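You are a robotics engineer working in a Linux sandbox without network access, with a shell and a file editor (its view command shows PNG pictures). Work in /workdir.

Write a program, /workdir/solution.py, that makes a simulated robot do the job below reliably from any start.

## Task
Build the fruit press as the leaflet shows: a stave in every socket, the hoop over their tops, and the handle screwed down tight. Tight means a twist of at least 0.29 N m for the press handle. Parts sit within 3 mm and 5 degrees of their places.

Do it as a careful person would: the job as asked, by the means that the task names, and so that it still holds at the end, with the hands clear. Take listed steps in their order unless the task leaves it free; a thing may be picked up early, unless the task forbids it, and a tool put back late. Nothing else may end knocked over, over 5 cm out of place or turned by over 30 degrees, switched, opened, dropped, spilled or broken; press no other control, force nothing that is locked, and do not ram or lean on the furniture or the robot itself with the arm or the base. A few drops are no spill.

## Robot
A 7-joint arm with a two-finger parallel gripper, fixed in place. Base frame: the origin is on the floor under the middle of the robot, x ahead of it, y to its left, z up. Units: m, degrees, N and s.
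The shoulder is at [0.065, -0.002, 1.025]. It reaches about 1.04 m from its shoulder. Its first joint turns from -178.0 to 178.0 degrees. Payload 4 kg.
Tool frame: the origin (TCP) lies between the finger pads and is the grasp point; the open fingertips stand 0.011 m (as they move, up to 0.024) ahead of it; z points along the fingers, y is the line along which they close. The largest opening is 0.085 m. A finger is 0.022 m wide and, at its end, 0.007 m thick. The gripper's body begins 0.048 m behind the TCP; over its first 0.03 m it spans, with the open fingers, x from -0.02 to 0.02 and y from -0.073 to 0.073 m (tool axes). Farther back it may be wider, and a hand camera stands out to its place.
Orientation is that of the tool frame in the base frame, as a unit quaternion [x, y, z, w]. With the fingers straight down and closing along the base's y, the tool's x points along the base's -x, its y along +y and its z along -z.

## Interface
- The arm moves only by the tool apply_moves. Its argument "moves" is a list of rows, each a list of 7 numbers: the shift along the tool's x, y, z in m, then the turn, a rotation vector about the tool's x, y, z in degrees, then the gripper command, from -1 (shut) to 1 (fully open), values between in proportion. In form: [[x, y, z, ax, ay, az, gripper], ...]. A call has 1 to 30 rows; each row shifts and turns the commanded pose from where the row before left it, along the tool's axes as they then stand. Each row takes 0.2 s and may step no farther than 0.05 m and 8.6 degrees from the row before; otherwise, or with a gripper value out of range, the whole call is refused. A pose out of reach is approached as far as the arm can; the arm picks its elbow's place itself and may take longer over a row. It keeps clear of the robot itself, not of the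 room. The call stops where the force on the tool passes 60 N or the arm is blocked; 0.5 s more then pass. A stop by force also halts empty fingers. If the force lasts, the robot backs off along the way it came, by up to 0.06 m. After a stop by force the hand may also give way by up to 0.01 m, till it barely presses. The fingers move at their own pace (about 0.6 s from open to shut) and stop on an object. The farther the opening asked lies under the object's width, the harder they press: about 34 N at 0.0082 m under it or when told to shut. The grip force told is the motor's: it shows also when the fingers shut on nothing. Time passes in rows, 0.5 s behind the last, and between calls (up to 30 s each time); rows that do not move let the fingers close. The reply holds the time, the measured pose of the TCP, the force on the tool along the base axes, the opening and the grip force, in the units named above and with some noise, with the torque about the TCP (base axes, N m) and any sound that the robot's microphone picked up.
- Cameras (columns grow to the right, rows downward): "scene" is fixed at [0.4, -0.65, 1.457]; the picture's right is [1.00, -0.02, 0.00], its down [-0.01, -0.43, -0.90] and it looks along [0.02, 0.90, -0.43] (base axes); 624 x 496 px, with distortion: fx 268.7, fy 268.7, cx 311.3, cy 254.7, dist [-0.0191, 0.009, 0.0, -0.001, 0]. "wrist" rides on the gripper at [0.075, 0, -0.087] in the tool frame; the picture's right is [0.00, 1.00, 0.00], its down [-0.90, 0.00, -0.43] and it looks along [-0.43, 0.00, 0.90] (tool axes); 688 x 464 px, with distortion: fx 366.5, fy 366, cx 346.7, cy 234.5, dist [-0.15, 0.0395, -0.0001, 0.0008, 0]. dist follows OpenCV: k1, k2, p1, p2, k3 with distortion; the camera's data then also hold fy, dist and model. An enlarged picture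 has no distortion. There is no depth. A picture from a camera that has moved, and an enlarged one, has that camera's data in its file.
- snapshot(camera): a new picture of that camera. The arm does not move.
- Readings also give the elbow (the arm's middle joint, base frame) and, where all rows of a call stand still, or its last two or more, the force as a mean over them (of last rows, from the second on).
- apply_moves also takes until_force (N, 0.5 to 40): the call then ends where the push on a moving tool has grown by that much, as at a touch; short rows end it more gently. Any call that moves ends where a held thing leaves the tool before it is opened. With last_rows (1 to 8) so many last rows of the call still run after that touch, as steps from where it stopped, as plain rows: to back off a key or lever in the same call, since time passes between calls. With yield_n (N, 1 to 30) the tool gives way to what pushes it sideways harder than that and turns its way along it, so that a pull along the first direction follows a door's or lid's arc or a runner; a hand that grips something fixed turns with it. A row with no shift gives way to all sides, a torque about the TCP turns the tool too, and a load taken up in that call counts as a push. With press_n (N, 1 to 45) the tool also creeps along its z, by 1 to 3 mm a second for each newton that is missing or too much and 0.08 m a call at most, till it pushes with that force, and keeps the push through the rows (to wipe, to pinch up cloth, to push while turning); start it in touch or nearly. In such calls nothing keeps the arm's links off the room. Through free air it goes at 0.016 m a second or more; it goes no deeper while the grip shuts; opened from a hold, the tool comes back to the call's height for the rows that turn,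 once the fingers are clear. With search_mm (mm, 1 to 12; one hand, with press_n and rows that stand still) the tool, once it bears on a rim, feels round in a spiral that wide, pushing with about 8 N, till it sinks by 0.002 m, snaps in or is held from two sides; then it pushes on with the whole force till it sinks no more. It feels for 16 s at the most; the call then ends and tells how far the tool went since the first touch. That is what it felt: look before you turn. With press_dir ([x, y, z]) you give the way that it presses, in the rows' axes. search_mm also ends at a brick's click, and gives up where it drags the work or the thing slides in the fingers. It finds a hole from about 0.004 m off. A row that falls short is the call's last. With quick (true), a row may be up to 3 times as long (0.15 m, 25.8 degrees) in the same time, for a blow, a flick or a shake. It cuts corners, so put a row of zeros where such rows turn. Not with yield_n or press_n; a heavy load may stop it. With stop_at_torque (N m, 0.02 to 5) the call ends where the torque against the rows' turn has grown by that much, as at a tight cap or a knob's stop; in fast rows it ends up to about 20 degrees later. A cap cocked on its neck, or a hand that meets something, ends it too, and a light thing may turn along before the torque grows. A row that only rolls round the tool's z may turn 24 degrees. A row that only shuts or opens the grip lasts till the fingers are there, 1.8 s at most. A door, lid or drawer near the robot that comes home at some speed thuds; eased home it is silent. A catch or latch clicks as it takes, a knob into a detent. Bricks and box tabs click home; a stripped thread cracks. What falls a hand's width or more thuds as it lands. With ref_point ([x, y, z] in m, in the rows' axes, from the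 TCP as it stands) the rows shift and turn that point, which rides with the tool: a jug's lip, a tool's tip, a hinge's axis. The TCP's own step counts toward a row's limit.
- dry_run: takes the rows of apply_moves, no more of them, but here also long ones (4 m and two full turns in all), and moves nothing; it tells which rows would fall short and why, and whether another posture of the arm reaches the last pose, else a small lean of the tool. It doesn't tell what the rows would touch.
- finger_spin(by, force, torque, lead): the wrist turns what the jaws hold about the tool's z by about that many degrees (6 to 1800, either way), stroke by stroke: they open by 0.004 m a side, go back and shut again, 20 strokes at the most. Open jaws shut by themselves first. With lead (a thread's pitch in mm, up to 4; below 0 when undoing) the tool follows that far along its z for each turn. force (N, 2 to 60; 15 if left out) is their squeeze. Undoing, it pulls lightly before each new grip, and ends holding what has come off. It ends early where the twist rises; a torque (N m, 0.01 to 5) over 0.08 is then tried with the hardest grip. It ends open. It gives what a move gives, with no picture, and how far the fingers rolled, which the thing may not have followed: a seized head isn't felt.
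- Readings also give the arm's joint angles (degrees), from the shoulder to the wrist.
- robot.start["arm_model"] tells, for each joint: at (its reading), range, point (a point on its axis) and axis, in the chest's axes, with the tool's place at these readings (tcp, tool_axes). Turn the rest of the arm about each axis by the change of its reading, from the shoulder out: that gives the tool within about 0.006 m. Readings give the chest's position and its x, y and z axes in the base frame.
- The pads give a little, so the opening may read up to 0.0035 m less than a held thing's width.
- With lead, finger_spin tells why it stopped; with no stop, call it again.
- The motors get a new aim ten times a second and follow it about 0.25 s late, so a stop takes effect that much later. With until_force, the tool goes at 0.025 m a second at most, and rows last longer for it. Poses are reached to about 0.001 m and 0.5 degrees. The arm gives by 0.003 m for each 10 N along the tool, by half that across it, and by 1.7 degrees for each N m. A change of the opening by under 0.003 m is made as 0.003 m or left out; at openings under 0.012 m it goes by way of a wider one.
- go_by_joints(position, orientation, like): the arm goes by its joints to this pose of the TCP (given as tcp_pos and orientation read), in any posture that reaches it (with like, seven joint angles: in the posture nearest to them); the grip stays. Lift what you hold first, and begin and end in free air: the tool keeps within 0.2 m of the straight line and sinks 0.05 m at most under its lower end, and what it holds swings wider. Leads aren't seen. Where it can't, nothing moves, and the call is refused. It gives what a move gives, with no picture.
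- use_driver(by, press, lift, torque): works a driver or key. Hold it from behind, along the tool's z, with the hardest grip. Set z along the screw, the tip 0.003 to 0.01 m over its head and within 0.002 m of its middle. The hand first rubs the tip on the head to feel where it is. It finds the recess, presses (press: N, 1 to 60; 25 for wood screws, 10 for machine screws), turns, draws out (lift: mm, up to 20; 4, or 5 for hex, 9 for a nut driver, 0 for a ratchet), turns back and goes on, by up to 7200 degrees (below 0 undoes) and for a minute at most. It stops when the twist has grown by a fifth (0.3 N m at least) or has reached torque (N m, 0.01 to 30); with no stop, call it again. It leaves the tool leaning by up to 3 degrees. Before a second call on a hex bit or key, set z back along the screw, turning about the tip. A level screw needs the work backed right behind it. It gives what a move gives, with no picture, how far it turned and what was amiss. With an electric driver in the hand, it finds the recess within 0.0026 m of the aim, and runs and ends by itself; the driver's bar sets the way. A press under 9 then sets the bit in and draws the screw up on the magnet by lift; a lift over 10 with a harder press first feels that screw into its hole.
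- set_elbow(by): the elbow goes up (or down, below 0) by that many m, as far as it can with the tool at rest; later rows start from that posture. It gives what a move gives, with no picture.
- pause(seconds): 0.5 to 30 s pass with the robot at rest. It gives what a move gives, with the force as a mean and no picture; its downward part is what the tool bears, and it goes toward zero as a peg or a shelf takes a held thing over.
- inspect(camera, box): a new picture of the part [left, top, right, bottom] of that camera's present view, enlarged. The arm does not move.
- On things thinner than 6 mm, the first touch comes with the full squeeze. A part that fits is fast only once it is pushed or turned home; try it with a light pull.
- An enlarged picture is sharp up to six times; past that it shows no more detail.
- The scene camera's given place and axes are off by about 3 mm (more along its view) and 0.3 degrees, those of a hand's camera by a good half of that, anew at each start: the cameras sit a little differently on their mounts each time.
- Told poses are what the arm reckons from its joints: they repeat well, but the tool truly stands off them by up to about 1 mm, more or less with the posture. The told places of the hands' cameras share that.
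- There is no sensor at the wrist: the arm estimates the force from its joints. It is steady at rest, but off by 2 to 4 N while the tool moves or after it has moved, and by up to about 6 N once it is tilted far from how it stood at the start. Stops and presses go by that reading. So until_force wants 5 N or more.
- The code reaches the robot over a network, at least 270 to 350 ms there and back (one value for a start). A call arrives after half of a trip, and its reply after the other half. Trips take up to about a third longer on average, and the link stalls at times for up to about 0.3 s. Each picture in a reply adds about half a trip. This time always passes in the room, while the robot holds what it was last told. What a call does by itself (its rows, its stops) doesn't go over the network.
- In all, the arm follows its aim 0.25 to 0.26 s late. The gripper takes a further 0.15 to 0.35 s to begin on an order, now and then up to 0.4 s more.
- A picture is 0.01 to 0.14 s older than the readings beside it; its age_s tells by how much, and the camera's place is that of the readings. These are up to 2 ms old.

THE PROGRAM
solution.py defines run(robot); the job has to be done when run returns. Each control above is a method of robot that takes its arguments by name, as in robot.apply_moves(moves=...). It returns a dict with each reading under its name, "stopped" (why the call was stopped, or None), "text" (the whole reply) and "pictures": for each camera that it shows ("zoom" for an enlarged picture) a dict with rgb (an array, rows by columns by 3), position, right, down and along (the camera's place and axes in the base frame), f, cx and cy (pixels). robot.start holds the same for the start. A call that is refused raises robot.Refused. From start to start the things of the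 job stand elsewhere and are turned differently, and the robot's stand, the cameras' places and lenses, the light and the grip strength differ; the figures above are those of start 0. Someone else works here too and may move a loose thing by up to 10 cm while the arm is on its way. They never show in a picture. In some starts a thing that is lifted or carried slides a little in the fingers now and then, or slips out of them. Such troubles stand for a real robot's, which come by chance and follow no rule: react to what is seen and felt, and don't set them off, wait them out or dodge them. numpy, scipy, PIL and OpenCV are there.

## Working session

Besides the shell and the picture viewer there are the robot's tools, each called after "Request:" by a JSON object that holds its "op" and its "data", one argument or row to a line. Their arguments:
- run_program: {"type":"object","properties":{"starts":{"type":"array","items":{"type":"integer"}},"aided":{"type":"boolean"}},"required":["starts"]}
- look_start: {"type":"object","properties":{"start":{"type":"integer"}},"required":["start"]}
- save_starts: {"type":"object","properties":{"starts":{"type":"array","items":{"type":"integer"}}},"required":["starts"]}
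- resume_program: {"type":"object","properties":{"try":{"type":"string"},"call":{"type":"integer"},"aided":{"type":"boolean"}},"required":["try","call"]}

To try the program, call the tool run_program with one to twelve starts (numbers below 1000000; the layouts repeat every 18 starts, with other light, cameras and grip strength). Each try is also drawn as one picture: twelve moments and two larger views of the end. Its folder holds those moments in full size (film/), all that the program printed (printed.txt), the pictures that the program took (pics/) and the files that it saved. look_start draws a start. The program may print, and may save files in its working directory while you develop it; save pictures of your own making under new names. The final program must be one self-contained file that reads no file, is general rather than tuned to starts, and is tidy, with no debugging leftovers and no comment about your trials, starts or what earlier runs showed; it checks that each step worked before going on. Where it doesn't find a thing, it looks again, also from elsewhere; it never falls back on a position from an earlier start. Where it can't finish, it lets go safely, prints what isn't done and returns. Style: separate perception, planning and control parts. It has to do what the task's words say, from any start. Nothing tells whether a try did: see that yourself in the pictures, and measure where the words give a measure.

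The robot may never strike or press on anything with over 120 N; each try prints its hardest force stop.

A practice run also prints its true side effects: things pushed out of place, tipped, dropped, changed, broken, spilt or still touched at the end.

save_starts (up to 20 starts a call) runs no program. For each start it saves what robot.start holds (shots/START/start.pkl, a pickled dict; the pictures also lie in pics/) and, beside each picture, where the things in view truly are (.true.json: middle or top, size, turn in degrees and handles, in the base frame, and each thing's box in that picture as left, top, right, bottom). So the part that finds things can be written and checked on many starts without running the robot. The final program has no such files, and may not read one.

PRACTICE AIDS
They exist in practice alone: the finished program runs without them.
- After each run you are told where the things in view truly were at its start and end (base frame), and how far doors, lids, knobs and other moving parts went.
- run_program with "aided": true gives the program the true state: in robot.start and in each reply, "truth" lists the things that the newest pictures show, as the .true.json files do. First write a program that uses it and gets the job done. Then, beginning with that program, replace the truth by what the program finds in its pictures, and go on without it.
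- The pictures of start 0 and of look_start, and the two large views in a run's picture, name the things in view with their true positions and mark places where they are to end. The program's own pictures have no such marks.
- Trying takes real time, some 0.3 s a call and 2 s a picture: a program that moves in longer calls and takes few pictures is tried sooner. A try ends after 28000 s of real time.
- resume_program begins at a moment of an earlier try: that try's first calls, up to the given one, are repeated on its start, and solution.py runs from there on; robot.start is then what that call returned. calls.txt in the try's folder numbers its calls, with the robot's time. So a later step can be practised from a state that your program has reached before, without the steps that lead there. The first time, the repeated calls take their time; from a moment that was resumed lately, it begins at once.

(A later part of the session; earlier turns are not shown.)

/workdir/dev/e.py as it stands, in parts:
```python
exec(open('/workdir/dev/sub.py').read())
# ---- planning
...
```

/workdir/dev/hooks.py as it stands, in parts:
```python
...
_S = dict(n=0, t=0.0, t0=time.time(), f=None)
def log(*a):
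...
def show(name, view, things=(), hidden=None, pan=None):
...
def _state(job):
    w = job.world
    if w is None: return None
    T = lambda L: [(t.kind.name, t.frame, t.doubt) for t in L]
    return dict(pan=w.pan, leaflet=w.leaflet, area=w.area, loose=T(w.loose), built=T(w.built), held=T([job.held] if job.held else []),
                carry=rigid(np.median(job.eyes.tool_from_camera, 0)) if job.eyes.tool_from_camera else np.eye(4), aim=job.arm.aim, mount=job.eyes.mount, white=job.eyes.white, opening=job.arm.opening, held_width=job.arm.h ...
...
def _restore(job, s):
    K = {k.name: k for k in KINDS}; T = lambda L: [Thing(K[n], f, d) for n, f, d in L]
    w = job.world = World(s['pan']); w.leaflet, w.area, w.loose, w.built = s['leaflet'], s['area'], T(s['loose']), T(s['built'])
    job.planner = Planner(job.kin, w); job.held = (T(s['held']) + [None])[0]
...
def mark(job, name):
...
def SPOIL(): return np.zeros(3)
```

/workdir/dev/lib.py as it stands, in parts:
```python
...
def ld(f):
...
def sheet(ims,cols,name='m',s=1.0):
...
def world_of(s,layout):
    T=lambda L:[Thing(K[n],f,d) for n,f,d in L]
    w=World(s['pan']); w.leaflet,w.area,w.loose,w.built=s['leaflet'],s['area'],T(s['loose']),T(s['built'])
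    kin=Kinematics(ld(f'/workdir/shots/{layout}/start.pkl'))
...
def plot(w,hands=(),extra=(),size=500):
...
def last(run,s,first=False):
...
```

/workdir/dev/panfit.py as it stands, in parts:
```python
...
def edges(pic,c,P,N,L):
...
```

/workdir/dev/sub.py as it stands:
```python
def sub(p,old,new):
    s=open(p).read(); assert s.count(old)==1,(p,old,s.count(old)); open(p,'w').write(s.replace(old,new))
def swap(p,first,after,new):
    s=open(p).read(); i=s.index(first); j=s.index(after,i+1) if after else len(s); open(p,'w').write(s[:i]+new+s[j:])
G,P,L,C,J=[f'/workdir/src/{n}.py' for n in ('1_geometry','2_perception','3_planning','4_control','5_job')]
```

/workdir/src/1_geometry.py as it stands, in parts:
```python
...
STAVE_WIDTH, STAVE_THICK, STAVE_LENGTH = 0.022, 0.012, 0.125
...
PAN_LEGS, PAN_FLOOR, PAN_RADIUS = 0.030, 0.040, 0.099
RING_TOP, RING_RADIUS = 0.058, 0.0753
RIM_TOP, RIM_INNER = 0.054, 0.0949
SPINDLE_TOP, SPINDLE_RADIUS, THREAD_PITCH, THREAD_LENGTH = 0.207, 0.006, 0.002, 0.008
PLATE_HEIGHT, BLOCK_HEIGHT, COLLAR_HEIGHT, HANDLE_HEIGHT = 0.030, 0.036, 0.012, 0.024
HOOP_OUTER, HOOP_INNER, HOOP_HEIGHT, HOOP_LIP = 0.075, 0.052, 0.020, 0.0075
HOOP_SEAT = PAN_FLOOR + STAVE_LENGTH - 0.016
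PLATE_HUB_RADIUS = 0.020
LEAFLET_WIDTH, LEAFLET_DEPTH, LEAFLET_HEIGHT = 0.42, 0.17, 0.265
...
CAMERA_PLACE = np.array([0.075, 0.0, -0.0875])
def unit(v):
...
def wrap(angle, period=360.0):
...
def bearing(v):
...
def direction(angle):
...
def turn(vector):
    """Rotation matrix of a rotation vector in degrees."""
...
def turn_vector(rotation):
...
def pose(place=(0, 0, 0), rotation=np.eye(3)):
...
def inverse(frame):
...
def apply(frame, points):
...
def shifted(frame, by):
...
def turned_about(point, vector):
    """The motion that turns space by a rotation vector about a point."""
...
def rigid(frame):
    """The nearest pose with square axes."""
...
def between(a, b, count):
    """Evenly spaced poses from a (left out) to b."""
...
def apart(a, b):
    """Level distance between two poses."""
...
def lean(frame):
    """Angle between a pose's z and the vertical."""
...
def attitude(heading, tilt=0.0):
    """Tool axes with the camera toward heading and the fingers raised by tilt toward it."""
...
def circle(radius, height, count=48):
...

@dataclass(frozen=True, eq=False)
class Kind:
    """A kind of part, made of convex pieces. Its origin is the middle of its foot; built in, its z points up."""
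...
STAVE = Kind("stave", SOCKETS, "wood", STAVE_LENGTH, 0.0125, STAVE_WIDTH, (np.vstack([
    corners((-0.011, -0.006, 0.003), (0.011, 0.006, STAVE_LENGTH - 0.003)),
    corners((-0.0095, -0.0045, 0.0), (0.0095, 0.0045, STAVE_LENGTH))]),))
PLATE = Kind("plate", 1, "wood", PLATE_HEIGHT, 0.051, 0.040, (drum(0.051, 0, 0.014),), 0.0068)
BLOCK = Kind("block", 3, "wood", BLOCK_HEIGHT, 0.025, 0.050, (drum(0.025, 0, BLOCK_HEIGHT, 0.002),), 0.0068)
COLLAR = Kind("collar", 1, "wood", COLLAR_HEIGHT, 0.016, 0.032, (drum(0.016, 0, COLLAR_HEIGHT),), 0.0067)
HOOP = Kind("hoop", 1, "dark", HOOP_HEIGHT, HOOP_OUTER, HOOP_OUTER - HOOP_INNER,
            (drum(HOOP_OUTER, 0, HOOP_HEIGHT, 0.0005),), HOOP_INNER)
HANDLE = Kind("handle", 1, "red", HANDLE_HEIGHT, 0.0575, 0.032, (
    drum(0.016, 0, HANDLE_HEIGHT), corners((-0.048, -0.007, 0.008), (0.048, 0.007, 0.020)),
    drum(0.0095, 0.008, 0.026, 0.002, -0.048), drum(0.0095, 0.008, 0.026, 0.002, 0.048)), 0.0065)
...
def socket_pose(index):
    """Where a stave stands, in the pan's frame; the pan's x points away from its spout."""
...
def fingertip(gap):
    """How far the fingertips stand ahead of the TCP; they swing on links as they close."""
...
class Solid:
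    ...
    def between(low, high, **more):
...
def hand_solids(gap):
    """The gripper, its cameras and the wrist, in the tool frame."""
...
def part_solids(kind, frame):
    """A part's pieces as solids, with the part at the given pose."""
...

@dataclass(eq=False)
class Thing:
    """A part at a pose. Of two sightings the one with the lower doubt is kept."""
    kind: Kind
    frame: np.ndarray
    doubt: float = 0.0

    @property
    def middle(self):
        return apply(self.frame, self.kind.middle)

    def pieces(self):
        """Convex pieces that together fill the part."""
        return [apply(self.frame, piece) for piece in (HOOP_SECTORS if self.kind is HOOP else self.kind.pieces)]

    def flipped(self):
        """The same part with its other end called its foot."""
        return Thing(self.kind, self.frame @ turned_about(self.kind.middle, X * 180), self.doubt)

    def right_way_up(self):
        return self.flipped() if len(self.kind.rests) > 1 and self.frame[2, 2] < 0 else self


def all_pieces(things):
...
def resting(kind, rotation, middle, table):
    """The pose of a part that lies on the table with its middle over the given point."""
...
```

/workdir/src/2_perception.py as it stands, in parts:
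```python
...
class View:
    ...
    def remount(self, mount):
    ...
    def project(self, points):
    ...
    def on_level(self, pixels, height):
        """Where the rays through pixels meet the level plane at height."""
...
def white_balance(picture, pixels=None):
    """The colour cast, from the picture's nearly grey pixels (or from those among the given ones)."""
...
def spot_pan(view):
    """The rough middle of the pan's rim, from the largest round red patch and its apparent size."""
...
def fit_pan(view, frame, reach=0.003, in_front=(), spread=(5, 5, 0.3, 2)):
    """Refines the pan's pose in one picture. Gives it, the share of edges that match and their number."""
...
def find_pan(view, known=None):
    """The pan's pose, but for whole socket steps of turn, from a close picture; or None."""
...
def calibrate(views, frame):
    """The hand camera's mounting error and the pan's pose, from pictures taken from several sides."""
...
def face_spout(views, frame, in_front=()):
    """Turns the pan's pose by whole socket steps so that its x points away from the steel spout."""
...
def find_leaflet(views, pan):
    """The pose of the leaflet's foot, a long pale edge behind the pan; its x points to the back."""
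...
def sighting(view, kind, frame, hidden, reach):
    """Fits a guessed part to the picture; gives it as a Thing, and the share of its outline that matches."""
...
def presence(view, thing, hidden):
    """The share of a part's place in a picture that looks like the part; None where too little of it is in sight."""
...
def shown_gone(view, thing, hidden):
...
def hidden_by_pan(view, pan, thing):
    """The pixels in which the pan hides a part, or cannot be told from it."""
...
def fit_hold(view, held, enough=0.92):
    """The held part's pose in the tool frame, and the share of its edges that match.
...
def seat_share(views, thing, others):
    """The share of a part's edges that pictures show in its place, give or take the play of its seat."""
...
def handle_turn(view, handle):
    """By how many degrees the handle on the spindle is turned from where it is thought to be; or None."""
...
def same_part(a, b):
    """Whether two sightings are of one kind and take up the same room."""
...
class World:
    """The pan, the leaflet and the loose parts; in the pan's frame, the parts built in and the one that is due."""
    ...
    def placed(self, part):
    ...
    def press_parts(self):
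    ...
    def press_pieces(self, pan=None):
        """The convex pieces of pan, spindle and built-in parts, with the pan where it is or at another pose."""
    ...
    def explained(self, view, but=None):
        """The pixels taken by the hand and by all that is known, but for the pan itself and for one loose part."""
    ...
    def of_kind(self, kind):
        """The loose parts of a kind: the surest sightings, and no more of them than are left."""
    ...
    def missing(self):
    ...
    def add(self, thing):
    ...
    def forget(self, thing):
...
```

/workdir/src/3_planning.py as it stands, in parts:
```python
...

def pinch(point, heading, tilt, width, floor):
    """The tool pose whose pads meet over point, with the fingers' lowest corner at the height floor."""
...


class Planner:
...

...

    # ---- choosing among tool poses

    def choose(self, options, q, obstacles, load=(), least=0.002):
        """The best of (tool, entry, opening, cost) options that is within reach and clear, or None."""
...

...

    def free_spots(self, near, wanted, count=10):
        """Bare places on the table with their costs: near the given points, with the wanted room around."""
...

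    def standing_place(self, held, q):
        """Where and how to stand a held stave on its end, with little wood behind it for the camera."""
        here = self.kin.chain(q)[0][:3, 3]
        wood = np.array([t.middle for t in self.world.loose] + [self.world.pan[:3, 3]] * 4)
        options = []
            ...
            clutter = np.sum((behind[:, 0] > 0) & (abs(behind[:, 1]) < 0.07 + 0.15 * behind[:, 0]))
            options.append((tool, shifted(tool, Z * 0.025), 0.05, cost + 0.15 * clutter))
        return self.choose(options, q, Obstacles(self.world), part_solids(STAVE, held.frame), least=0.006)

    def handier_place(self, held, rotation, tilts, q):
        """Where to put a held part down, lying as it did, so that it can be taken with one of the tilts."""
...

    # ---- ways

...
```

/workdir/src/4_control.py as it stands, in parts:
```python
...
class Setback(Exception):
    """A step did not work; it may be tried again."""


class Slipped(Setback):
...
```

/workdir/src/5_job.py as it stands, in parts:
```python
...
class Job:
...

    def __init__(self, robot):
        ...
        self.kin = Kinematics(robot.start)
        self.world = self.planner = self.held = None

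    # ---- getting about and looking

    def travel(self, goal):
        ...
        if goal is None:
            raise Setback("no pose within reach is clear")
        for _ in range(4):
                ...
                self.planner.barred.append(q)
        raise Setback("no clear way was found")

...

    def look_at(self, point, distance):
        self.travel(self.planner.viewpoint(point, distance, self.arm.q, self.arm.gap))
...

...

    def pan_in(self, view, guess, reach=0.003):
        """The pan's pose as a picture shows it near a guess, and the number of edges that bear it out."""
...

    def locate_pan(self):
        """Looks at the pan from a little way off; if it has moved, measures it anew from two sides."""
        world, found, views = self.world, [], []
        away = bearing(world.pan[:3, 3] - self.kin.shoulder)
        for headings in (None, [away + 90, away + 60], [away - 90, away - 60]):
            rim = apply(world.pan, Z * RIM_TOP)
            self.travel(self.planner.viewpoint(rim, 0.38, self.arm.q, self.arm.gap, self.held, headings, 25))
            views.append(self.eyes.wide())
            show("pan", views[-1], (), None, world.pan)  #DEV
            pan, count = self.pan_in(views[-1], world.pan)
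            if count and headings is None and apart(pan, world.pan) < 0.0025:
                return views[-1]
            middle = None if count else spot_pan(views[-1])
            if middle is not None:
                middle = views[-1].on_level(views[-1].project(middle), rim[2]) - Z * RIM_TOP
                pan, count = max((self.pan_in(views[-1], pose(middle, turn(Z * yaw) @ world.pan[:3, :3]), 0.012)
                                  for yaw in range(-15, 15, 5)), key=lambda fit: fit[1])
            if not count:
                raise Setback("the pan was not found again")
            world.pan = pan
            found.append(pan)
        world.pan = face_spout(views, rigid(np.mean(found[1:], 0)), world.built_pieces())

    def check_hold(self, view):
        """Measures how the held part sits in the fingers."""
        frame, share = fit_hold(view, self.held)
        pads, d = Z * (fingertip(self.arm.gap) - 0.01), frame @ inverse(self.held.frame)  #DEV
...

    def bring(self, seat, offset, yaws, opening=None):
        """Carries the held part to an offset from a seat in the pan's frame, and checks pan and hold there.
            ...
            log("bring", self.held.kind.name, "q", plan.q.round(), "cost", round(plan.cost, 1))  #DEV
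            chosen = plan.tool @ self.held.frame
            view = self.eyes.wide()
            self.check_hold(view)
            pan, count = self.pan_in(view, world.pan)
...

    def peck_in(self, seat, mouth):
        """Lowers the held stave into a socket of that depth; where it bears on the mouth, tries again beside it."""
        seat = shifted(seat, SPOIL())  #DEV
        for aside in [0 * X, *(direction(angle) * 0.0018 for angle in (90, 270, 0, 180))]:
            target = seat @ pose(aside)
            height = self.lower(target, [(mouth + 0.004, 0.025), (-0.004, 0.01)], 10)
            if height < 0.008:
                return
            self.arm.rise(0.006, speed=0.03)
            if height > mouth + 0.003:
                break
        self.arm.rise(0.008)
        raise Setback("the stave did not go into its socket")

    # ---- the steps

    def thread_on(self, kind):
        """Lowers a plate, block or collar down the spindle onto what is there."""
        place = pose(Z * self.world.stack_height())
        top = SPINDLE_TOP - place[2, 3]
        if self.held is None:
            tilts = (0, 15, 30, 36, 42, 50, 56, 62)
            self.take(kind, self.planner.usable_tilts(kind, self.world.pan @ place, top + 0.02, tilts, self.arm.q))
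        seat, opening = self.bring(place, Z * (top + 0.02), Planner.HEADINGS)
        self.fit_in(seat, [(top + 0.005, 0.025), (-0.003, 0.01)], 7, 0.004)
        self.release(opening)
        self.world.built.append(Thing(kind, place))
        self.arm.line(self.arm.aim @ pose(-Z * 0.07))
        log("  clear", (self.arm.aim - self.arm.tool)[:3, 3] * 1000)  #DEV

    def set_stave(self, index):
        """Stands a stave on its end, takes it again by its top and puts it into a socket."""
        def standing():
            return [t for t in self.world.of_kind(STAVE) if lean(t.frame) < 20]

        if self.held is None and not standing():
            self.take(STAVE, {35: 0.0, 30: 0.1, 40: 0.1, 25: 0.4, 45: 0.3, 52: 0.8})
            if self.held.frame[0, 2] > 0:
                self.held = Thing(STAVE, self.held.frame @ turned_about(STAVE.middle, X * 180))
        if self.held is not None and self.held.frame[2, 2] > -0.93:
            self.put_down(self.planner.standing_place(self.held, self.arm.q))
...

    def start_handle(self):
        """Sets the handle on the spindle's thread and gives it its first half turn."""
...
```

```bash
cd /workdir && cat > dev/ed.py <<'EOF'
exec(open('/workdir/dev/sub.py').read())
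swap(L,'@dataclass\nclass Approach','def pinch','''@dataclass(eq=False)
class Approach:
    """Tool poses that lead in straight lines from an entry in free air to the work; q is the entry's posture."""
    way: list
    opening: float
    cost: float
    q: np.ndarray = None

    @property
    def entry(self):
        return self.way[0]

    @property
    def tool(self):
        return self.way[-1]


def descent(tool, offset):
    return [shifted(tool, offset * share) for share in (1, 0.7, 0.3, 0)]


''')
swap(L,'    def choose(self','    def free_spots','''    def choose(self, options, q, obstacles, load=(), least=0.002, useful=None):
        """The cheapest of the Approaches that is within reach, clear and useful; or None."""
        ranked = []
        for option in options:
            for start in filter(self.allowed, self.kin.postures(option.entry)):
                track = self.kin.follow(start, option.way)
                if track:
                    total = option.cost + self.kin.effort(q, start) + max(map(self.kin.strain, track))
                    ranked.append(Approach(option.way, option.opening, total, start))
        best = None
        for option in sorted(ranked, key=lambda each: each.cost):
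            if best is not None and option.cost >= best.cost:
                break
            hand = hand_solids(option.opening)
            if obstacles.headroom(option.tool, hand[8:]) < 0.003 or obstacles.headroom(option.tool, hand[:8:4]) < 0:
                continue
            room = min(obstacles.room(tool, hand) for tool in option.way)
            if room < least or (load and obstacles.room(option.entry, load) < 0.002):
                continue
            option.cost += (max(0.012 - room, 0) / 0.007) ** 2
            if (best is None or option.cost < best.cost) and (useful is None or useful(option)):
                best = option
        return best

    def viewpoint(self, target, distance, q, gap, held=None, headings=None, wanted_slant=0):
        """A pose from which the hand camera sees target, past what is held, at about that distance and slant."""
        options = []
        for heading in self.HEADINGS if headings is None else headings:
            for slant, far in itertools.product(range(wanted_slant - 10, 60, 10), (1.0, 0.85, 0.7)):
                axes = attitude(heading, slant + (7 if held else 17))
                camera = target - attitude(heading, slant)[:, 2] * distance * far
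                aside = 0 if headings is None else abs(heading - headings[0]) / 30
                options.append(Approach([pose(camera - axes @ CAMERA_PLACE, axes)], gap,
                                        ((slant - wanted_slant) / 25) ** 2 + 4 * (1 - far) + aside))
        return self.choose(options, q, Obstacles(self.world), part_solids(held.kind, held.frame) if held else (), 0.025)

    # ---- grasps

    def grasp(self, thing, tilts, q, obstacles=None):
        """How to take a loose part, with a hold that lets it be put down; tilts maps the hand's tilts to costs."""
        kind, options = thing.kind, []
        top, askew = np.vstack(thing.pieces())[:, 2].max(), self.world.askew(thing)
        for rest in kind.rests:
            sample = Thing(kind, resting(kind, rest, np.zeros(3), 0.0))
            motion = thing.frame @ inverse(sample.frame)
            for tool, opening, cost in self._grasps(sample, tilts) if lean(motion) < (110 if askew else 20) else ():
                tool = motion @ tool
                across = tool[:3, 1]
                if abs(across[2]) < 0.72 and tool[2, 2] < -0.3:
                    up = unit(Z - across * across[2]) * (top - tool[2, 3] + 0.059)
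                    options.append(Approach(descent(tool, up), opening, cost + 3 * across[2] ** 2))
        return self.choose(options, q, obstacles or Obstacles(self.world, but=thing), least=0.0015)

    def _grasps(self, thing, tilts):
        """Tool poses, openings and costs for a part that rests at the origin."""
        kind, middle = thing.kind, thing.middle
        if kind is STAVE and lean(thing.frame) % 180 < 20:
            for side in (0, 180):
                yield pinch(middle, bearing(thing.frame[:3, 0]) + side, 0, STAVE_THICK, STAVE_LENGTH - 0.017), 0.036, 0.0
        elif kind is STAVE:
            width = STAVE_WIDTH if abs(thing.frame[2, 1]) > 0.7 else STAVE_THICK
            for end, (tilt, cost), back, play in itertools.product(
                    (1, -1), tilts.items(), (0.022, 0.010, 0.034, 0.048), (0.014, 0.008)):
                along = thing.frame[:3, 2] * end
                yield (pinch(middle - along * back, bearing(along), tilt, width, 0.002), width + play,
                       cost + 40 * abs(back - 0.022) + 80 * (0.014 - play))
        elif kind is HOOP:
            for heading, (tilt, cost), side in itertools.product(self.HEADINGS, tilts.items(), (90, -90)):
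                wall = middle + direction(heading + side) * (HOOP_OUTER + HOOP_INNER) / 2
                yield pinch(wall, heading, tilt, kind.grip_width, 0.003), kind.grip_width + 0.022, cost
        else:
            floor = {PLATE: 0.016, BLOCK: 0.014, COLLAR: 0.002, HANDLE: 0.005}[kind]
            headings = (0, 180) if kind is HANDLE else self.HEADINGS
            for heading, (tilt, cost), play in itertools.product(headings, tilts.items(), (0.018, 0.010)):
                yield (pinch(middle, heading, tilt, kind.grip_width, floor), kind.grip_width + play,
                       cost + 60 * (0.018 - play))

    def usable_tilts(self, seat, rise, tilts, q):
        """Those of the tilts with which the hand can also bring a round part down to its seat, with their costs.

        A tilt that leaves the part no room to turn a little between the pads costs more.
        """
        def usable(tilt):
            tool, _, _ = next(self._grasps(Thing(seat.kind, pose()), {tilt: 0.0}))
            return self.placement(Thing(seat.kind, inverse(tool)), seat.frame, Z * rise, self.HEADINGS, q)

        return {tilt: tilt / 40 + (0.0 if usable(tilt - 5) else 0.6) for tilt in tilts if usable(tilt)}

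    def way_out(self, held, tool, q):
        """Poses by which a part that was just gripped gets clear: straight up, or first out from under something."""
        obstacles, load = Obstacles(self.world), part_solids(held.kind, held.frame)
        solids = load + hand_solids(held.kind.grip_width)
        needed = min(obstacles.room(tool, solids), 0) - 0.002
        ways = []
        for aside in [0 * X] + [direction(a) * far + Z * 0.004 for far in (0.03, 0.07) for a in range(0, 360, 30)]:
            corner = shifted(tool, aside)
            tops = [shifted(corner, Z * up) for up in (0.04, 0.08, 0.12, 0.15)]
            top = next((at for at in tops if obstacles.room(at, load) > 0.01), tops[-1])
            way = between(tool, corner, 5) + between(corner, top, 12)
            ways.append([corner, top] if aside.any() else [top])
            if self.kin.follow(q, way) and all(obstacles.room(at, solids) > needed for at in way):
                return ways[-1]
        return ways[0]

    def nudge(self, thing, q):
        """How to push a part that cannot be taken where it lies to where it can, with the fingers' edges."""
        world, obstacles = self.world, Obstacles(self.world, but=thing)
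        body, points = part_solids(thing.kind, thing.frame), np.vstack(thing.pieces())
        height = points[:, 2].max() - world.table
        needed = min(obstacles.room(pose(), body), 0.004) - 0.002
        axis = bearing(thing.frame[:3, 2 if thing.kind is STAVE else 0])
        options = []
        for angle, length in itertools.product(range(0, 360, 90 if thing.kind in (STAVE, HANDLE) else 30), (0.05, 0.1, 0.15)):
            ahead = direction(axis + angle)
            moved = Thing(thing.kind, shifted(thing.frame, ahead * (length - 0.015)))
            if (height > 0.055 or world.on_table(moved.middle) < min(world.on_table(thing.middle), 0.02)
                    or any(obstacles.room(pose(ahead * s), body) < needed for s in np.arange(0.01, length, 0.01))
                    or not self.grasp(moved, self.ANY_TILT, q, obstacles)):
                continue
            opening = float(np.clip(np.ptp(points @ np.cross(Z, ahead)) / 2 - 0.014, 0, 0.04))
            for side, tilt in itertools.product((0, 180), (0, 15, 30, 40)):
                back = ((thing.middle - points) @ ahead).max() + 0.02 + height * np.tan(np.radians(tilt))
                start = pinch(thing.middle - ahead * back, axis + angle + side, tilt, opening, world.table + 0.003)
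                way = descent(start, Z * 0.06) + between(start, shifted(start, ahead * (length + 0.01)), 5)
                options.append(Approach(way, opening, tilt / 20 + 10 * length))
        return self.choose(options, q, obstacles)

    # ---- places

    def placement(self, held, seat, offset, yaws, q, opening=None):
        """How to bring a held part onto its seat from that offset, turned by any of the yaws.

        A stave may lean toward the robot within its socket's play, which brings the far sockets within reach.
        """
        foot = seat[:3, 3]
        hinge = unit(np.cross(Z, self.kin.shoulder - foot))
        leans = ((0, 0), (0, 3), (1, 5), (2, 6), (2.5, 8)) if held.kind is STAVE else ((0, 0),)
        options = []
        for yaw, (seated, hovering) in itertools.product(yaws, leans):
            tool = seat @ pose(rotation=turn(Z * yaw)) @ inverse(held.frame)
            entry = shifted(turned_about(foot, hinge * hovering) @ tool, seat[:3, :3] @ offset)
            way = [entry] + descent(turned_about(foot, hinge * seated) @ tool, offset * Z)[1:]
            options.append(Approach(way, opening or held.kind.grip_width + 0.012, 0.7 * seated + 0.03 * hovering))
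        return self.choose(options, q, Obstacles(self.world), part_solids(held.kind, held.frame))

''')
sub(L,'options.append((tool, shifted(tool, Z * 0.025), 0.05, cost + 0.15 * clutter))','options.append(Approach(descent(tool, Z * 0.025), 0.05, cost + 0.15 * clutter))')
swap(L,'    def handier_place','    # ---- ways','''    def handier_place(self, held, tilts, q, gap):
        """Where and how to put a held part down so that it can be taken again with one of the tilts."""
        here, obstacles = self.kin.chain(q)[0][:3, 3], Obstacles(self.world)
        kind, load = held.kind, part_solids(held.kind, held.frame)
        rests = [rest for rest in kind.rests if rest[2] @ held.frame[2, :3] < -0.3]
        options = []
        for (cost, spot), yaw, rest in itertools.product(self.free_spots([here], 0.13), self.HEADINGS, rests):
            tool = resting(kind, turn(Z * yaw) @ rest, spot, self.world.table) @ inverse(held.frame)
            if obstacles.room(tool, load) > 0.015:
                options.append(Approach(descent(tool, Z * 0.03), gap + 0.016, cost))
        return self.choose(options, q, obstacles, load, 0.004,
                           lambda plan: self.grasp(Thing(kind, plan.tool @ held.frame), tilts, plan.q, obstacles))

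    def any_place(self, held, q, gap):
        """A way down to the barest place on the table, with the hand tilted as it is and from well above."""
        here = self.kin.chain(q)[0]
        options = []
        for (cost, spot), yaw in itertools.product(self.free_spots([], 0.16), self.HEADINGS):
            tool = pose(spot, turn(Z * yaw) @ here[:3, :3])
            tool = shifted(tool, Z * (0.005 - Obstacles(self.world).headroom(tool, hand_solids(gap + 0.016))))
            options.append(Approach(descent(tool, Z * (held.kind.height + 0.04)), gap + 0.016, cost))
        return self.choose(options, q, Obstacles(self.world))

''')

swap(J,'        self.world = self.planner = self.held = None','    # ---- getting about','''        self.world = World()
        self.planner = Planner(self.kin, self.world)
        self.held = None

''')
swap(J,'    def look_at(self','    def pan_in','''    def go_to_see(self, point, distance, sides=None, slant=0):
        """Aims the hand camera at a point; tells whether it got there.

        sides are the ways in which it may look, as angles from the line of reach, the wanted one first.
        """
        headings = None if sides is None else bearing(point - self.kin.shoulder) + np.array(sides)
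        for _ in range(2):
            try:
                self.travel(self.planner.viewpoint(point, distance, self.arm.q, self.arm.gap, self.held, headings, slant))
                return True
            except NoWay:
                pass
        return False

    def look_around(self, point):
        """Pictures of a place from above and from all sides within reach."""
        s = 1 if self.arm.q[6] > 0 else -1
        stations = ((None, 0), ((90 * s, 60 * s), 30), ((0, 25, -25), 35), ((-90 * s, -60 * s), 30), ((-150 * s,), 20))
        return [self.look()[0] for sides, slant in stations if self.go_to_see(point, 0.4, sides, slant)]

    def seek_pan(self):
        """The rough middle of the pan's rim, from the scene camera or else from a sweep of the hand camera."""
        middle = spot_pan(self.eyes.scene())
        for heading in (60, 30, 0, -30, -60):
            if middle is None:
                tool = pose(self.kin.shoulder + direction(heading) * 0.45 + Z * 0.14, attitude(heading, 40))
                self.swing(tool, self.kin.postures(tool)[0])
                middle = spot_pan(self.eyes.wide())
        if middle is None:
            raise Setback("the pan was not found")
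        return middle

    def study_pan(self):
        """Finds the pan, and measures it and the hand camera's mounting from several sides."""
        world = self.world
        world.pan = pose(self.seek_pan() - Z * (RIM_TOP - 0.03))
        s = 1 if self.arm.q[6] > 0 else -1
        wides, closes = [], []
        for sides, distance, slant in (((125, 105, 45), 0.42, 0), ((90, 70), 0.33, 35), ((0,), 0.38, 10),
                                       ((-90, -70), 0.33, 35), ((-90, -70, -45), 0.33, 0)):
            if not any(self.go_to_see(apply(world.pan, Z * RIM_TOP), distance, [s * side], slant) for side in sides):
                continue
            self.arm.hold_still(1)
            wide = self.eyes.wide()
            if not wides:
                around = np.vstack([circle(r, 0, 200) for r in np.arange(0.12, 0.3, 0.02)])
                around = apply(world.pan, around[around @ unit(world.pan[:3, 3] * [1, 1, 0]) < 0.05])
                self.eyes.white = white_balance(wide.picture, wide.project(around))
            pan = find_pan(wide, world.pan if wides else None)
            if pan is not None:
                world.pan = pan
                wides.append(wide)
                closes.append(self.eyes.enlarged(wide, apply(pan, circle(PAN_RADIUS, RIM_TOP))))
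        if len(closes) < 3:
            raise Setback("the pan was not recognised")
        self.eyes.mount, pan = calibrate(closes, world.pan)
        for view in wides + closes:
            view.remount(self.eyes.mount)
        world.pan = face_spout(wides, pan)
        world.leaflet = find_leaflet(wides, pan)
        log("mount", self.eyes.mount, "pan", P(self.world.pan), "leaflet", None if self.world.leaflet is None else P(self.world.leaflet), "white", self.eyes.white)  #DEV
        for view in closes:  #DEV
            log("  view", P(fit_pan(view, self.world.pan, spread=(5, 5, 5, 2))[0]))  #DEV

    def survey(self, stations):
        """Pictures of the table at places given as (to the left of, behind) the pan."""
        pan = self.world.pan[:3, 3]
        back = direction(bearing(pan)) if self.world.leaflet is None else self.world.leaflet[:3, 0]
        return [self.look()[0] for left, behind in stations
                if self.go_to_see(pan + np.cross(Z, back) * left + back * behind, 0.48)]

    def examine(self, place):
        point = np.r_[place[:2], self.world.table + 0.03]
        log("examine", (point * 1000).round(), [k.name for k in self.world.missing()])  #DEV
        self.world.reconcile(self.look_around(point), point)
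        log("  missing", [k.name for k in self.world.missing()])  #DEV

    def take_stock(self, place=None):
        """Looks for the parts not accounted for: round a place, over the table, at odd patches and in the pan."""
        world = self.world
        if place is not None:
            self.examine(place)
        for stations in (((0.38, 0.03), (0.38, -0.16), (0.0, -0.2), (-0.36, -0.16), (-0.36, 0.06)),
                         ((-0.56, 0.0), (-0.2, -0.3), (0.2, -0.3), (0.56, 0.0))):
            if world.missing():
                for odd in world.unexplained(self.survey(stations))[:3] + [world.pan[:3, 3]]:
                    if world.missing():
                        self.examine(odd)
        if world.area is None:
            world.note_area()
        log("loose", [(t.kind.name, t.middle[:2].round(3).tolist()) for t in self.world.loose])  #DEV

''')
swap(J,'    def locate_pan','    def check_hold','''    def locate_pan(self):
        """Looks at the pan from a little way off; if it has moved, measures it anew from two more sides."""
        world, found, views = self.world, [], []
        for sides in (None, (90, 60), (-90, -60)):
            rim = apply(world.pan, Z * RIM_TOP)
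            if not self.go_to_see(rim, 0.38, sides, 25):
                continue
            view = self.eyes.wide()
            show("pan", view, (), None, world.pan)  #DEV
            pan, count = self.pan_in(view, world.pan)
            if count and not found and apart(pan, world.pan) < 0.0025:
                return
            middle = None if count else spot_pan(view)
            if middle is not None:
                middle = view.on_level(view.project(middle), rim[2]) - Z * RIM_TOP
                pan, count = max((self.pan_in(view, pose(middle, turn(Z * yaw) @ world.pan[:3, :3]), 0.012)
                                  for yaw in range(-15, 15, 5)), key=lambda fit: fit[1])
            if count:
                world.pan = pan
                found.append(pan)
                views.append(view)
        if not found:
            raise Setback("the pan was not found again")
        world.pan = face_spout(views, rigid(np.mean(found[-2:], 0)), all_pieces(world.press_parts()))

''')
swap(J,'    def check_hold','    def bring','''    def check_hold(self, view, enough=0.92):
        """Measures how the held part sits in the fingers; tells whether the picture showed that."""
        frame, share = fit_hold(view, self.held, enough)
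        pads, d = Z * (fingertip(self.arm.gap) - 0.01), frame @ inverse(self.held.frame)  #DEV
        log("  hold", (apply(d, pads) - pads) * 1000, turn_vector(d[:3, :3]), round(share, 2))  #DEV
        show("hold", view, [Thing(self.held.kind, view.tool @ frame)], None, self.world.pan)  #DEV
        if share > 0.55:
            self.held = Thing(self.held.kind, frame)
        return share > 0.55

    # ---- taking, bringing and letting go

    def easiest(self, things, plan_for):
        """The plan and the thing that cost least, those near the press first; or None."""
        plans = [(plan_for(thing), thing) for thing in things]
        return min([pair for pair in plans if pair[0]], default=None,
                   key=lambda pair: pair[0].cost + 6 * apart(pair[1].frame, self.world.pan))

    def take(self, kind, tilts):
        """Picks up a loose part of a kind with one of the tilts, moving it to a handier place first if need be."""
        world, planner = self.world, self.planner

        def best_grasp(among, allowed):
            return self.easiest(among, lambda thing: planner.grasp(thing, allowed, self.arm.q))

        for _ in range(5):
            if not world.of_kind(kind):
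                self.take_stock()
            fallen = [t for t in world.of_kind(kind) if world.askew(t)]
            level = [t for t in world.of_kind(kind) if t not in fallen]
            awkward = best_grasp(fallen, Planner.ANY_TILT)
            if not awkward:
                ready = best_grasp([t for t in level if lean(t.frame) < 20], tilts) or best_grasp(level, tilts)
                if ready:
                    return self.pick_up(*ready)
                awkward = best_grasp(level, Planner.ANY_TILT)
            if awkward:
                self.pick_up(*awkward)
                self.put_down(planner.handier_place(self.held, tilts, self.arm.q, self.arm.gap))
            elif stuck := self.easiest(fallen + level, lambda thing: planner.nudge(thing, self.arm.q)):
                self.push(*stuck)
            else:
                break
        raise Setback(f"no {kind.name} can be taken", next((t.middle for t in world.of_kind(kind)), None))

    def go_to_part(self, plan, thing):
        """Goes to a plan's entry and looks whether the part is still there. Gives the part and the way as seen."""
        world = self.world
        if abs(self.arm.opening - plan.opening) > 0.002:
            self.arm.open(plan.opening)
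        self.travel(plan)
        view, things = self.look()
        hidden = world.explained(view, thing) | hidden_by_pan(view, world.pan, thing)
        seen, share = sighting(view, thing.kind, thing.frame, hidden, 0.006)
        log("  seen", (seen.middle - thing.middle) * 1000, turn_vector(seen.frame[:3, :3] @ thing.frame[:3, :3].T)[2].round(1), round(share, 2), presence(view, seen, hidden))  #DEV
        show("seen", view, [seen], hidden)  #DEV
        world.forget(thing)
        rivals = [sighting(view, t.kind, t.frame, hidden, 0.002)[1] for t in things
                  if same_part(t, seen) and np.linalg.norm(t.middle - seen.middle) > 0.004]
        way = [seen.frame @ inverse(thing.frame) @ tool for tool in plan.way]
        if (share < max([0.55] + rivals) or shown_gone(view, seen, hidden)
                or Obstacles(world).room(way[-1], hand_solids(plan.opening)) < 0):
            log("  rivals", rivals, Obstacles(self.world).room(way[-1], hand_solids(plan.opening)))  #DEV
            raise Setback(f"the {thing.kind.name} does not lie as it did", thing.middle)
        return seen, way

    def pick_up(self, plan, thing):
        """Grips a part, lifts it clear and looks whether it sits in the fingers as it should."""
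        arm, kind = self.arm, thing.kind
        log("take", kind.name, (thing.middle * 1000).round(), "tilt", round(180 - lean(plan.tool)), "q", plan.q.round(), "cost", round(plan.cost, 1))  #DEV
        seen, way = self.go_to_part(plan, thing)
        stopped = arm.line(way[1], way[-1], speed=0.025, until_force=10)
        width = STAVE_THICK if kind is STAVE and abs(way[-1][:3, 1] @ seen.frame[:3, 1]) > 0.7 else kind.grip_width
        if not stopped and arm.grip(width):
            frame = inverse(arm.aim) @ seen.frame
            self.held = Thing(kind, frame if kind is HOOP else shifted(frame, -Y * apply(frame, kind.middle)[1]))
            care = {"until_force": 12, "speed": 0.025} if apart(pose(seen.middle), self.world.pan) < 0.13 else {}
            out = self.planner.way_out(self.held, arm.aim, arm.q)
            if not arm.line(*out, **care) and fit_hold(self.eyes.wide(), self.held, 0.6)[1] > 0.5:
                return
            arm.line(*out[-2::-1], way[-1], speed=0.025, until_force=8)
        self.release(plan.opening)
        arm.line(way[0])
        raise Setback(f"the fingers did not get a good hold of the {kind.name}", thing.middle)

    def push(self, plan, thing):
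        """Pushes a part over the table, and looks where it has got to."""
        log("push", thing.kind.name, (thing.middle * 1000).round(), ((plan.tool - plan.entry)[:3, 3] * 1000).round(), "tilt", round(180 - lean(plan.tool)))  #DEV
        _, way = self.go_to_part(plan, thing)
        stroke = (way[-1] - way[0])[:3, 3] * [1, 1, 0]
        self.arm.line(*way[1:], speed=0.025, until_force=12)
        back = shifted(self.arm.aim, -unit(stroke) * 0.01 + Z * 0.003)
        self.arm.line(back, shifted(back, Z * 0.06), speed=0.05)
        self.examine(thing.middle + stroke)

    def put_down(self, plan):
        """Sets the held part on the table as planned, and draws the hand back."""
        self.travel(plan)
        thing = Thing(self.held.kind, plan.tool @ self.held.frame)
        log("put", P(thing.frame), "q", plan.q.round(), "cost", round(plan.cost, 1))  #DEV
        DROP(self, "put")  #DEV
        self.check_hold(self.look()[0])
        if self.lower(thing.frame, [(0.006, 0.025), (-0.001, 0.008)], 6) > 0.005:
            self.arm.rise(0.03)
            raise Setback(f"the {thing.kind.name} met something before the table")
        self.release(plan.opening)
        self.world.add(thing)
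        self.arm.line(shifted(self.arm.aim @ pose(-Z * 0.04), Z * 0.04))

    def lay_aside(self):
        """Lowers the held part, however it sits in the fingers, onto a bare place and lets go. Gives the place."""
        plan = self.planner.any_place(self.held, self.arm.q, self.arm.gap)
        self.travel(plan)
        self.arm.line(plan.tool, speed=0.02, until_force=6)
        place = self.in_hand().middle
        log("aside", P(self.in_hand().frame))  #DEV
        self.release(plan.opening)
        self.arm.line(shifted(self.arm.aim @ pose(-Z * 0.04), Z * 0.04))
        return place

''')
swap(J,'    def peck_in','    def start_handle','''    def peck_in(self, seat, mouth):
        """Lowers the held stave into a socket of that depth; where it bears on the mouth, tries again beside it."""
        arm = self.arm
        seat = shifted(seat, SPOIL())  #DEV
        above = shifted(arm.aim, (seat - self.in_hand().frame)[:3, 3] * [1, 1, 0]
                        + Z * max(mouth + 0.006 - self.height_over(seat), 0))
        if not arm.line(above, speed=0.025, until_force=10):
            for aside in [0 * X, *(direction(angle) * 0.0018 for angle in (90, 270, 0, 180))]:
                height = self.lower(seat @ pose(aside), [(mouth + 0.004, 0.02), (-0.004, 0.01)], 10)
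                if height < 0.008:
                    return
                if not mouth - 0.005 < height < mouth + 0.003:
                    break
                arm.rise(0.006, speed=0.03)
        arm.rise(above[2, 3] + 0.005 - arm.aim[2, 3], speed=0.05)
        raise Setback("the stave did not go into its socket")

    def confirm(self):
        """Looks whether the part that was just let go sits in its place, and counts it as built in."""
        world = self.world
        seat, view = world.placed(world.due), self.eyes.wide()
        share = seat_share([view], seat, world.press_pieces()[1:])
        log("  confirm", round(share, 2))  #DEV
        show("after", view, [seat])  #DEV
        if share < 0.3:
            raise Setback(f"the {seat.kind.name} is not seen in its place", seat.middle)
        world.build_in()

    # ---- the steps

    def thread_on(self, part):
        """Lowers a plate, block or collar down the spindle onto what is there."""
        top = SPINDLE_TOP - part.frame[2, 3]
        if self.held is None:
            tilts = (0, 15, 30, 36, 42, 50, 56, 62)
            self.take(part.kind, self.planner.usable_tilts(self.world.placed(part), top + 0.02, tilts, self.arm.q))
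        seat, opening = self.bring(part.frame, Z * (top + 0.02), Planner.HEADINGS)
        self.fit_in(seat, [(top + 0.005, 0.025), (-0.003, 0.01)], 7, 0.004)
        self.release(opening)
        self.arm.line(self.arm.aim @ pose(-Z * 0.07))
        self.confirm()

    def set_stave(self, part):
        """Stands a stave on its end, takes it again by its top and puts it into a socket."""
        for _ in range(3):
            if self.held is None:
                self.take(STAVE, {35: 0.0, 30: 0.1, 40: 0.1, 25: 0.4, 45: 0.3, 52: 0.8})
            if self.held.frame[2, 2] > 0:
                self.held = self.held.flipped()
            if self.held.frame[2, 2] < -0.96 and self.arm.held_width == STAVE_THICK:
                break
            self.put_down(self.planner.standing_place(self.held, self.arm.q))
        else:
            raise Setback("no stave could be taken by its top")
        depth = RING_TOP - PAN_FLOOR
        seat, opening = self.bring(part.frame, Z * (depth + 0.014) - Y * 0.022, (0, 180), STAVE_THICK + 0.008)
        self.peck_in(seat, depth)
        self.release(opening)
        self.arm.rise(0.04)
        self.confirm()

    def lay_hoop(self, part):
        """Lays the hoop over the staves' tops."""
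        rise = SPINDLE_TOP + 0.018 - HOOP_SEAT
        if self.held is None:
            self.take(HOOP, self.planner.usable_tilts(self.world.placed(part), rise, (20, 30, 40, 50, 58), self.arm.q))
        seat, opening = self.bring(part.frame, Z * rise, Planner.HEADINGS, HOOP.grip_width + 0.008)
        self.fit_in(seat, [(0.022, 0.025), (-0.003, 0.006)], 8, 0.003)
        self.release(opening)
        self.arm.line(self.arm.aim @ pose(-Z * 0.07), speed=0.06)
        self.confirm()

''')
swap(J,'    def start_handle',None,'''    def start_handle(self, part):
        """Sets the handle on the spindle's thread and gives it its first half turn."""
        world = self.world
        top = SPINDLE_TOP - HANDLE_SEAT
        if self.held is None:
            self.take(HANDLE, {0: 0.0})
        heading = bearing(world.pan[:3, 3] - self.kin.shoulder) + 90
        yaw = heading - bearing(attitude(0) @ self.held.frame[:3, 0]) - bearing(world.pan[:3, 0])
        seat, _ = self.bring(pose(Z * HANDLE_SEAT), Z * (top + 0.02), [yaw])
        self.fit_in(seat, [(top + 0.004, 0.025), (0.004, 0.005)], 5, THREAD_LENGTH + 0.004)
        self.arm.roll(180, 6, THREAD_PITCH, self.held.frame @ pose(rotation=turn(X * 180)), stop_at_torque=0.4)
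        log("  started", P(inverse(seat) @ self.in_hand().frame), self.arm.force)  #DEV
        part.frame[:3, :3] = turn(Z * bearing((inverse(world.pan) @ self.in_hand().frame)[:3, 0]))
        self.release(HANDLE.grip_width + 0.012)
        self.arm.rise(0.03)
        self.confirm()

    def sight_handle(self):
        """Goes above the handle on the spindle and measures how it is turned. Gives the correction, or None."""
        world, arm = self.world, self.arm
        handle = world.press_parts()[-1]
        if apart(arm.aim, handle.frame) > 0.015 or lean(arm.aim) < 170:
            away = bearing(world.pan[:3, 3] - self.kin.shoulder)
            above = pinch(handle.middle, away, 0, HANDLE.grip_width, handle.frame[2, 3] + 0.04)
            arm.open(HANDLE.grip_width + 0.012)
            self.travel(self.planner.choose([Approach([above], arm.opening, 0.0)], arm.q, Obstacles(world)))
        view = self.eyes.wide()
        angle = handle_turn(view, handle)
        world.built[-1].frame[:3, :3] = turn(Z * (angle or 0)) @ world.built[-1].frame[:3, :3]
        show("handle", view, world.press_parts()[-1:])  #DEV
        return angle

    def grip_handle(self):
        """Winds the wrist back above the handle, and takes it by its hub. Gives the stroke that is then free."""
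        world, arm = self.world, self.arm
        handle = world.press_parts()[-1]
        away = bearing(world.pan[:3, 3] - self.kin.shoulder)
        heading = away + 90 + wrap(bearing(handle.frame[:3, 0]) - away - 90 + 40, 180) - 40
        tool = pinch(handle.middle, heading, 0, HANDLE.grip_width, handle.frame[2, 3] + 0.005)
        back = wrap(heading - away) - wrap(bearing(arm.aim[:3, 0]) - away + 30) + 30
        if abs(back) > 1:
            arm.roll(-back, 23)
        if arm.line(shifted(tool, Z * 0.024), tool, speed=0.025, until_force=8) or not arm.grip(HANDLE.grip_width):
            arm.open(HANDLE.grip_width + 0.012)
            arm.line(shifted(tool, Z * 0.03))
            raise Setback("the fingers missed the handle's hub")
        return heading - away + 90

    def screw_handle(self):
        """Turns the handle down, stroke by stroke, until it twice withstands the tightening torque."""
        world, arm = self.world, self.arm
        for _ in range(16):
            self.sight_handle()
            stroke = max(self.grip_handle(), 60)
            before = arm.aim
            tight = (arm.roll(stroke, 12, THREAD_PITCH * stroke / 360, stop_at_torque=0.25)
                     and arm.roll(50, 2, stop_at_torque=TIGHT) and arm.roll(44, 2, stop_at_torque=TIGHT))
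            turned = (bearing(before[:3, 0]) - bearing(arm.aim[:3, 0]) + 10) % 360 - 10
            frame = turned_about(np.zeros(3), -Z * turned) @ world.built[-1].frame
            frame[2, 3] = max(frame[2, 3] - THREAD_PITCH * turned / 360, HANDLE_SEAT)
            world.built[-1].frame = frame
            log("  stroke", round(turned), tight, P(frame), arm.force, (arm.aim - arm.tool)[:3, 3] * 1000, arm.q)  #DEV
            arm.open(HANDLE.grip_width + 0.012)
            arm.rise(0.028)
            if tight:
                self.sight_handle()
                return
        raise Setback("the handle did not get tight")

    # ---- the whole

    def install(self, part):
        if part not in self.world.built:
            self.world.due = part
            {STAVE: self.set_stave, HOOP: self.lay_hoop, HANDLE: self.start_handle}.get(part.kind, self.thread_on)(part)

    def recover(self, trouble, again):
        """Finds out how things stand after a setback; a part that is still held the second time is laid aside."""
        place = getattr(trouble, "place", None)
        if self.held is not None and self.arm.held_width is None:
            place = self.in_hand().middle
            self.release(self.arm.gap + 0.01)
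            self.arm.rise(0.04, speed=0.025, until_force=10)
        elif self.held is not None and again:
            place = self.lay_aside()
        if place is not None:
            self.take_stock(place)

    def attempt(self, step, *args):
        """Carries a step out, trying it again after a setback."""
        troubles = []
        while len(troubles) < 8:
            try:
                if troubles:
                    self.recover(troubles[-1], len(troubles) % 2 == 0)
                step(*args)
                mark(self, f"{len(self.world.built):02d}")  #DEV
                return
            except (Setback, self.robot.Refused) as trouble:
                troubles.append(trouble)
                log("SETBACK", trouble)  #DEV
                mark(self, f"setback{_S['n']}")  #DEV
        raise troubles[-1]

    def build(self):
        self.attempt(self.study_pan)
        self.attempt(self.take_stock)
        for part in self.planner.order_of_work():
            self.attempt(self.install, part)
        self.attempt(self.screw_handle)
        self.arm.rise(0.08)
''')
sub(J,'''            raise Setback("no pose within reach is clear")''','''            raise NoWay("no pose within reach is clear")''')
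sub(J,'''        raise Setback("no clear way was found")''','''        raise NoWay("no clear way was found")''')
sub(J,'''            chosen = plan.tool @ self.held.frame
''','''            chosen = plan.tool @ self.held.frame
            DROP(self, "bring")  #DEV
''')
sub(C,'''    """A step did not work; it may be tried again."""

''','''    """A step did not work; it may be tried again, after a look at the place if one is given."""

    def __init__(self, what, place=None):
        super().__init__(what)
        self.place = place


class NoWay(Setback):
    """The hand cannot get to where it was to go."""

''')
sub(L,'''    # ---- choosing among tool poses
''','''    def order_of_work(self):
        """The parts in the pan's frame, in the leaflet's order; each half of the staves from its far end on."""
        parts = [Thing(PLATE, pose(Z * PAN_FLOOR))]
        parts += [Thing(BLOCK, pose(Z * (PAN_FLOOR + PLATE_HEIGHT + i * BLOCK_HEIGHT))) for i in range(BLOCK.count)]
        source = (np.mean([t.middle for t in self.world.of_kind(STAVE)] or [self.kin.shoulder], 0) + self.kin.shoulder) / 2
        for half in ([9, 10, 11, 0, 1, 2], [3, 4, 5, 6, 7, 8]):
            ends = [np.linalg.norm(apply(self.world.pan, socket_pose(i)[:3, 3]) - source) for i in half]
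            parts += [Thing(STAVE, socket_pose(i)) for i in (half if ends[0] > ends[-1] else half[::-1])]
        return parts + [Thing(HOOP, pose(Z * HOOP_SEAT)), Thing(COLLAR, pose(Z * (HANDLE_SEAT - COLLAR_HEIGHT))),
                        Thing(HANDLE, pose(Z * (HANDLE_SEAT + THREAD_LENGTH - THREAD_PITCH / 2)))]

    # ---- choosing among tool poses
''')
sub(G,'PLATE_HUB_RADIUS = 0.020','HANDLE_SEAT = PAN_FLOOR + PLATE_HEIGHT + 3 * BLOCK_HEIGHT + COLLAR_HEIGHT\nPLATE_HUB_RADIUS = 0.020')
sub(L,'''        here = self.kin.chain(q)[0]
        options = []''','''        here, obstacles = self.kin.chain(q)[0], Obstacles(self.world)
        options = []''')
sub(L,'0.005 - Obstacles(self.world).headroom','0.005 - obstacles.headroom')
sub(L,'''gap + 0.016, cost))
        return self.choose(options, q, Obstacles(self.world))''','''gap + 0.016, cost))
        return self.choose(options, q, obstacles)''')
sub(L,'if kind is STAVE and lean(thing.frame) % 180 < 20:','if kind is STAVE and abs(thing.frame[2, 2]) > 0.7:')
open('/workdir/dev/hooks.py','a').write('def DROP(job, where): pass\n')
sub('/workdir/dev/hooks.py',"w = job.world = World(s['pan']);","w = job.world = World(); w.pan = s['pan'];")
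sub('/workdir/dev/hooks.py',"if w is None: return None","if w.pan is None: return None")
sub('/workdir/dev/hooks.py',"held=T([job.held] if job.held else []),","held=T([job.held] if job.held else []), due=T([w.due] if w.due else []),")
sub('/workdir/dev/lib.py',"w=World(s['pan']);","w=World(); w.pan=s['pan']; w.due=(T(s.get('due',[]))+[None])[0];")
open('/workdir/dev/lib.py','a').write('''def log(*a): print(*a)
def P(f): return f"{(f[:3,3]*1000).round(1)} yaw {bearing(f[:3,0]):.1f} lean {lean(f):.1f}"
''')
EOF
python3 dev/ed.py && cat > dev/t.py <<'EOF'
exec(open('/workdir/dev/lib.py').read())
st,w,pl,held=last('021',6)
t=w.of_kind(STAVE)[0]
t0=time.time(); p=pl.nudge(t,st['q']); print(time.time()-t0, p and (p.cost,p.opening,p.q,(p.tool-p.entry)[:3,3],180-lean(p.tool)))
ims=[plot(w,[(p.way[3],p.opening),(p.tool,p.opening)])]
st=ld('/workdir/runs/021_start6/state_05.pkl'); w,pl=world_of(st,6)
for t in w.of_kind(STAVE):
    t0=time.time(); g=pl.grasp(t,{35: 0.0, 30: 0.1, 40: 0.1, 25: 0.4, 45: 0.3, 52: 0.8},st['q']); t1=time.time(); g2=pl.grasp(t,pl.ANY_TILT,st['q']); t2=time.time()
    h=g2 and Thing(STAVE,inverse(g2.tool)@t.frame)
    hp=g2 and pl.handier_place(h,{35:0,30:0.1},g2.q,0.021); t3=time.time()
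    wo=g2 and pl.way_out(h,g2.tool,g2.q); t4=time.time()
    ap=g2 and pl.any_place(h,g2.q,0.021)
    print(t.middle, w.askew(t), g and round(g.cost,1), g2 and round(g2.cost,1), hp and round(hp.cost,1), wo and (wo[-1]-g2.tool)[:3,3], ap and round(ap.cost,1), np.diff([t0,t1,t2,t3,t4,time.time()]))
ims.append(plot(w)); sheet(ims,2)
EOF
python3 dev/t.py
```

```text
0.10088133811950684 (3.675871165061653, 0.04, array([ 38.51,  72.9 ,   0.  ,  32.57, -25.93,  40.54,  40.97]), array([-0.05, -0.1 , -0.06]), 40.0)
[0.49 0.28 0.75] False 1.2 0.6 1.6 [0.   0.   0.04] 1.6 [0.03 0.04 0.19 0.03 0.12]
[0.7  0.34 0.75] False 1.9 1.5 1.8 [0.   0.   0.04] 1.5 [0.16 0.1  0.19 0.03 0.12]
[0.64 0.39 0.75] False 1.5 1.1 1.8 [0.   0.   0.04] 1.5 [0.09 0.06 0.21 0.04 0.12]
[0.48 0.34 0.75] False 1.2 0.5 1.7 [0.   0.   0.04] 1.6 [0.04 0.05 0.19 0.03 0.13]
[0.44 0.4  0.75] False 1.5 1.4 1.9 [0.   0.   0.04] 1.5 [0.08 0.12 0.19 0.03 0.12]
[0.45 0.5  0.75] False 0.9 0.5 2.2 [0.   0.   0.04] 1.6 [0.04 0.05 0.2  0.03 0.12]
[0.68 0.59 0.75] False None None None None None [0.01 0.01 0.   0.   0.  ]
[0.49 0.56 0.75] False 0.8 0.6 2.4 [0.   0.   0.04] 1.7 [0.04 0.04 0.2  0.02 0.13]
[0.61 0.44 0.75] False 1.8 1.4 2.0 [0.   0.   0.04] 1.5 [0.11 0.09 0.2  0.03 0.12]
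[0.45 0.44 0.75] False 2.0 1.3 2.0 [0.   0.   0.04] 1.5 [0.14 0.11 0.19 0.03 0.12]
[0.68 0.29 0.75] False 2.8 2.3 1.5 [0.   0.   0.04] 1.4 [0.35 0.23 0.19 0.03 0.12]
```

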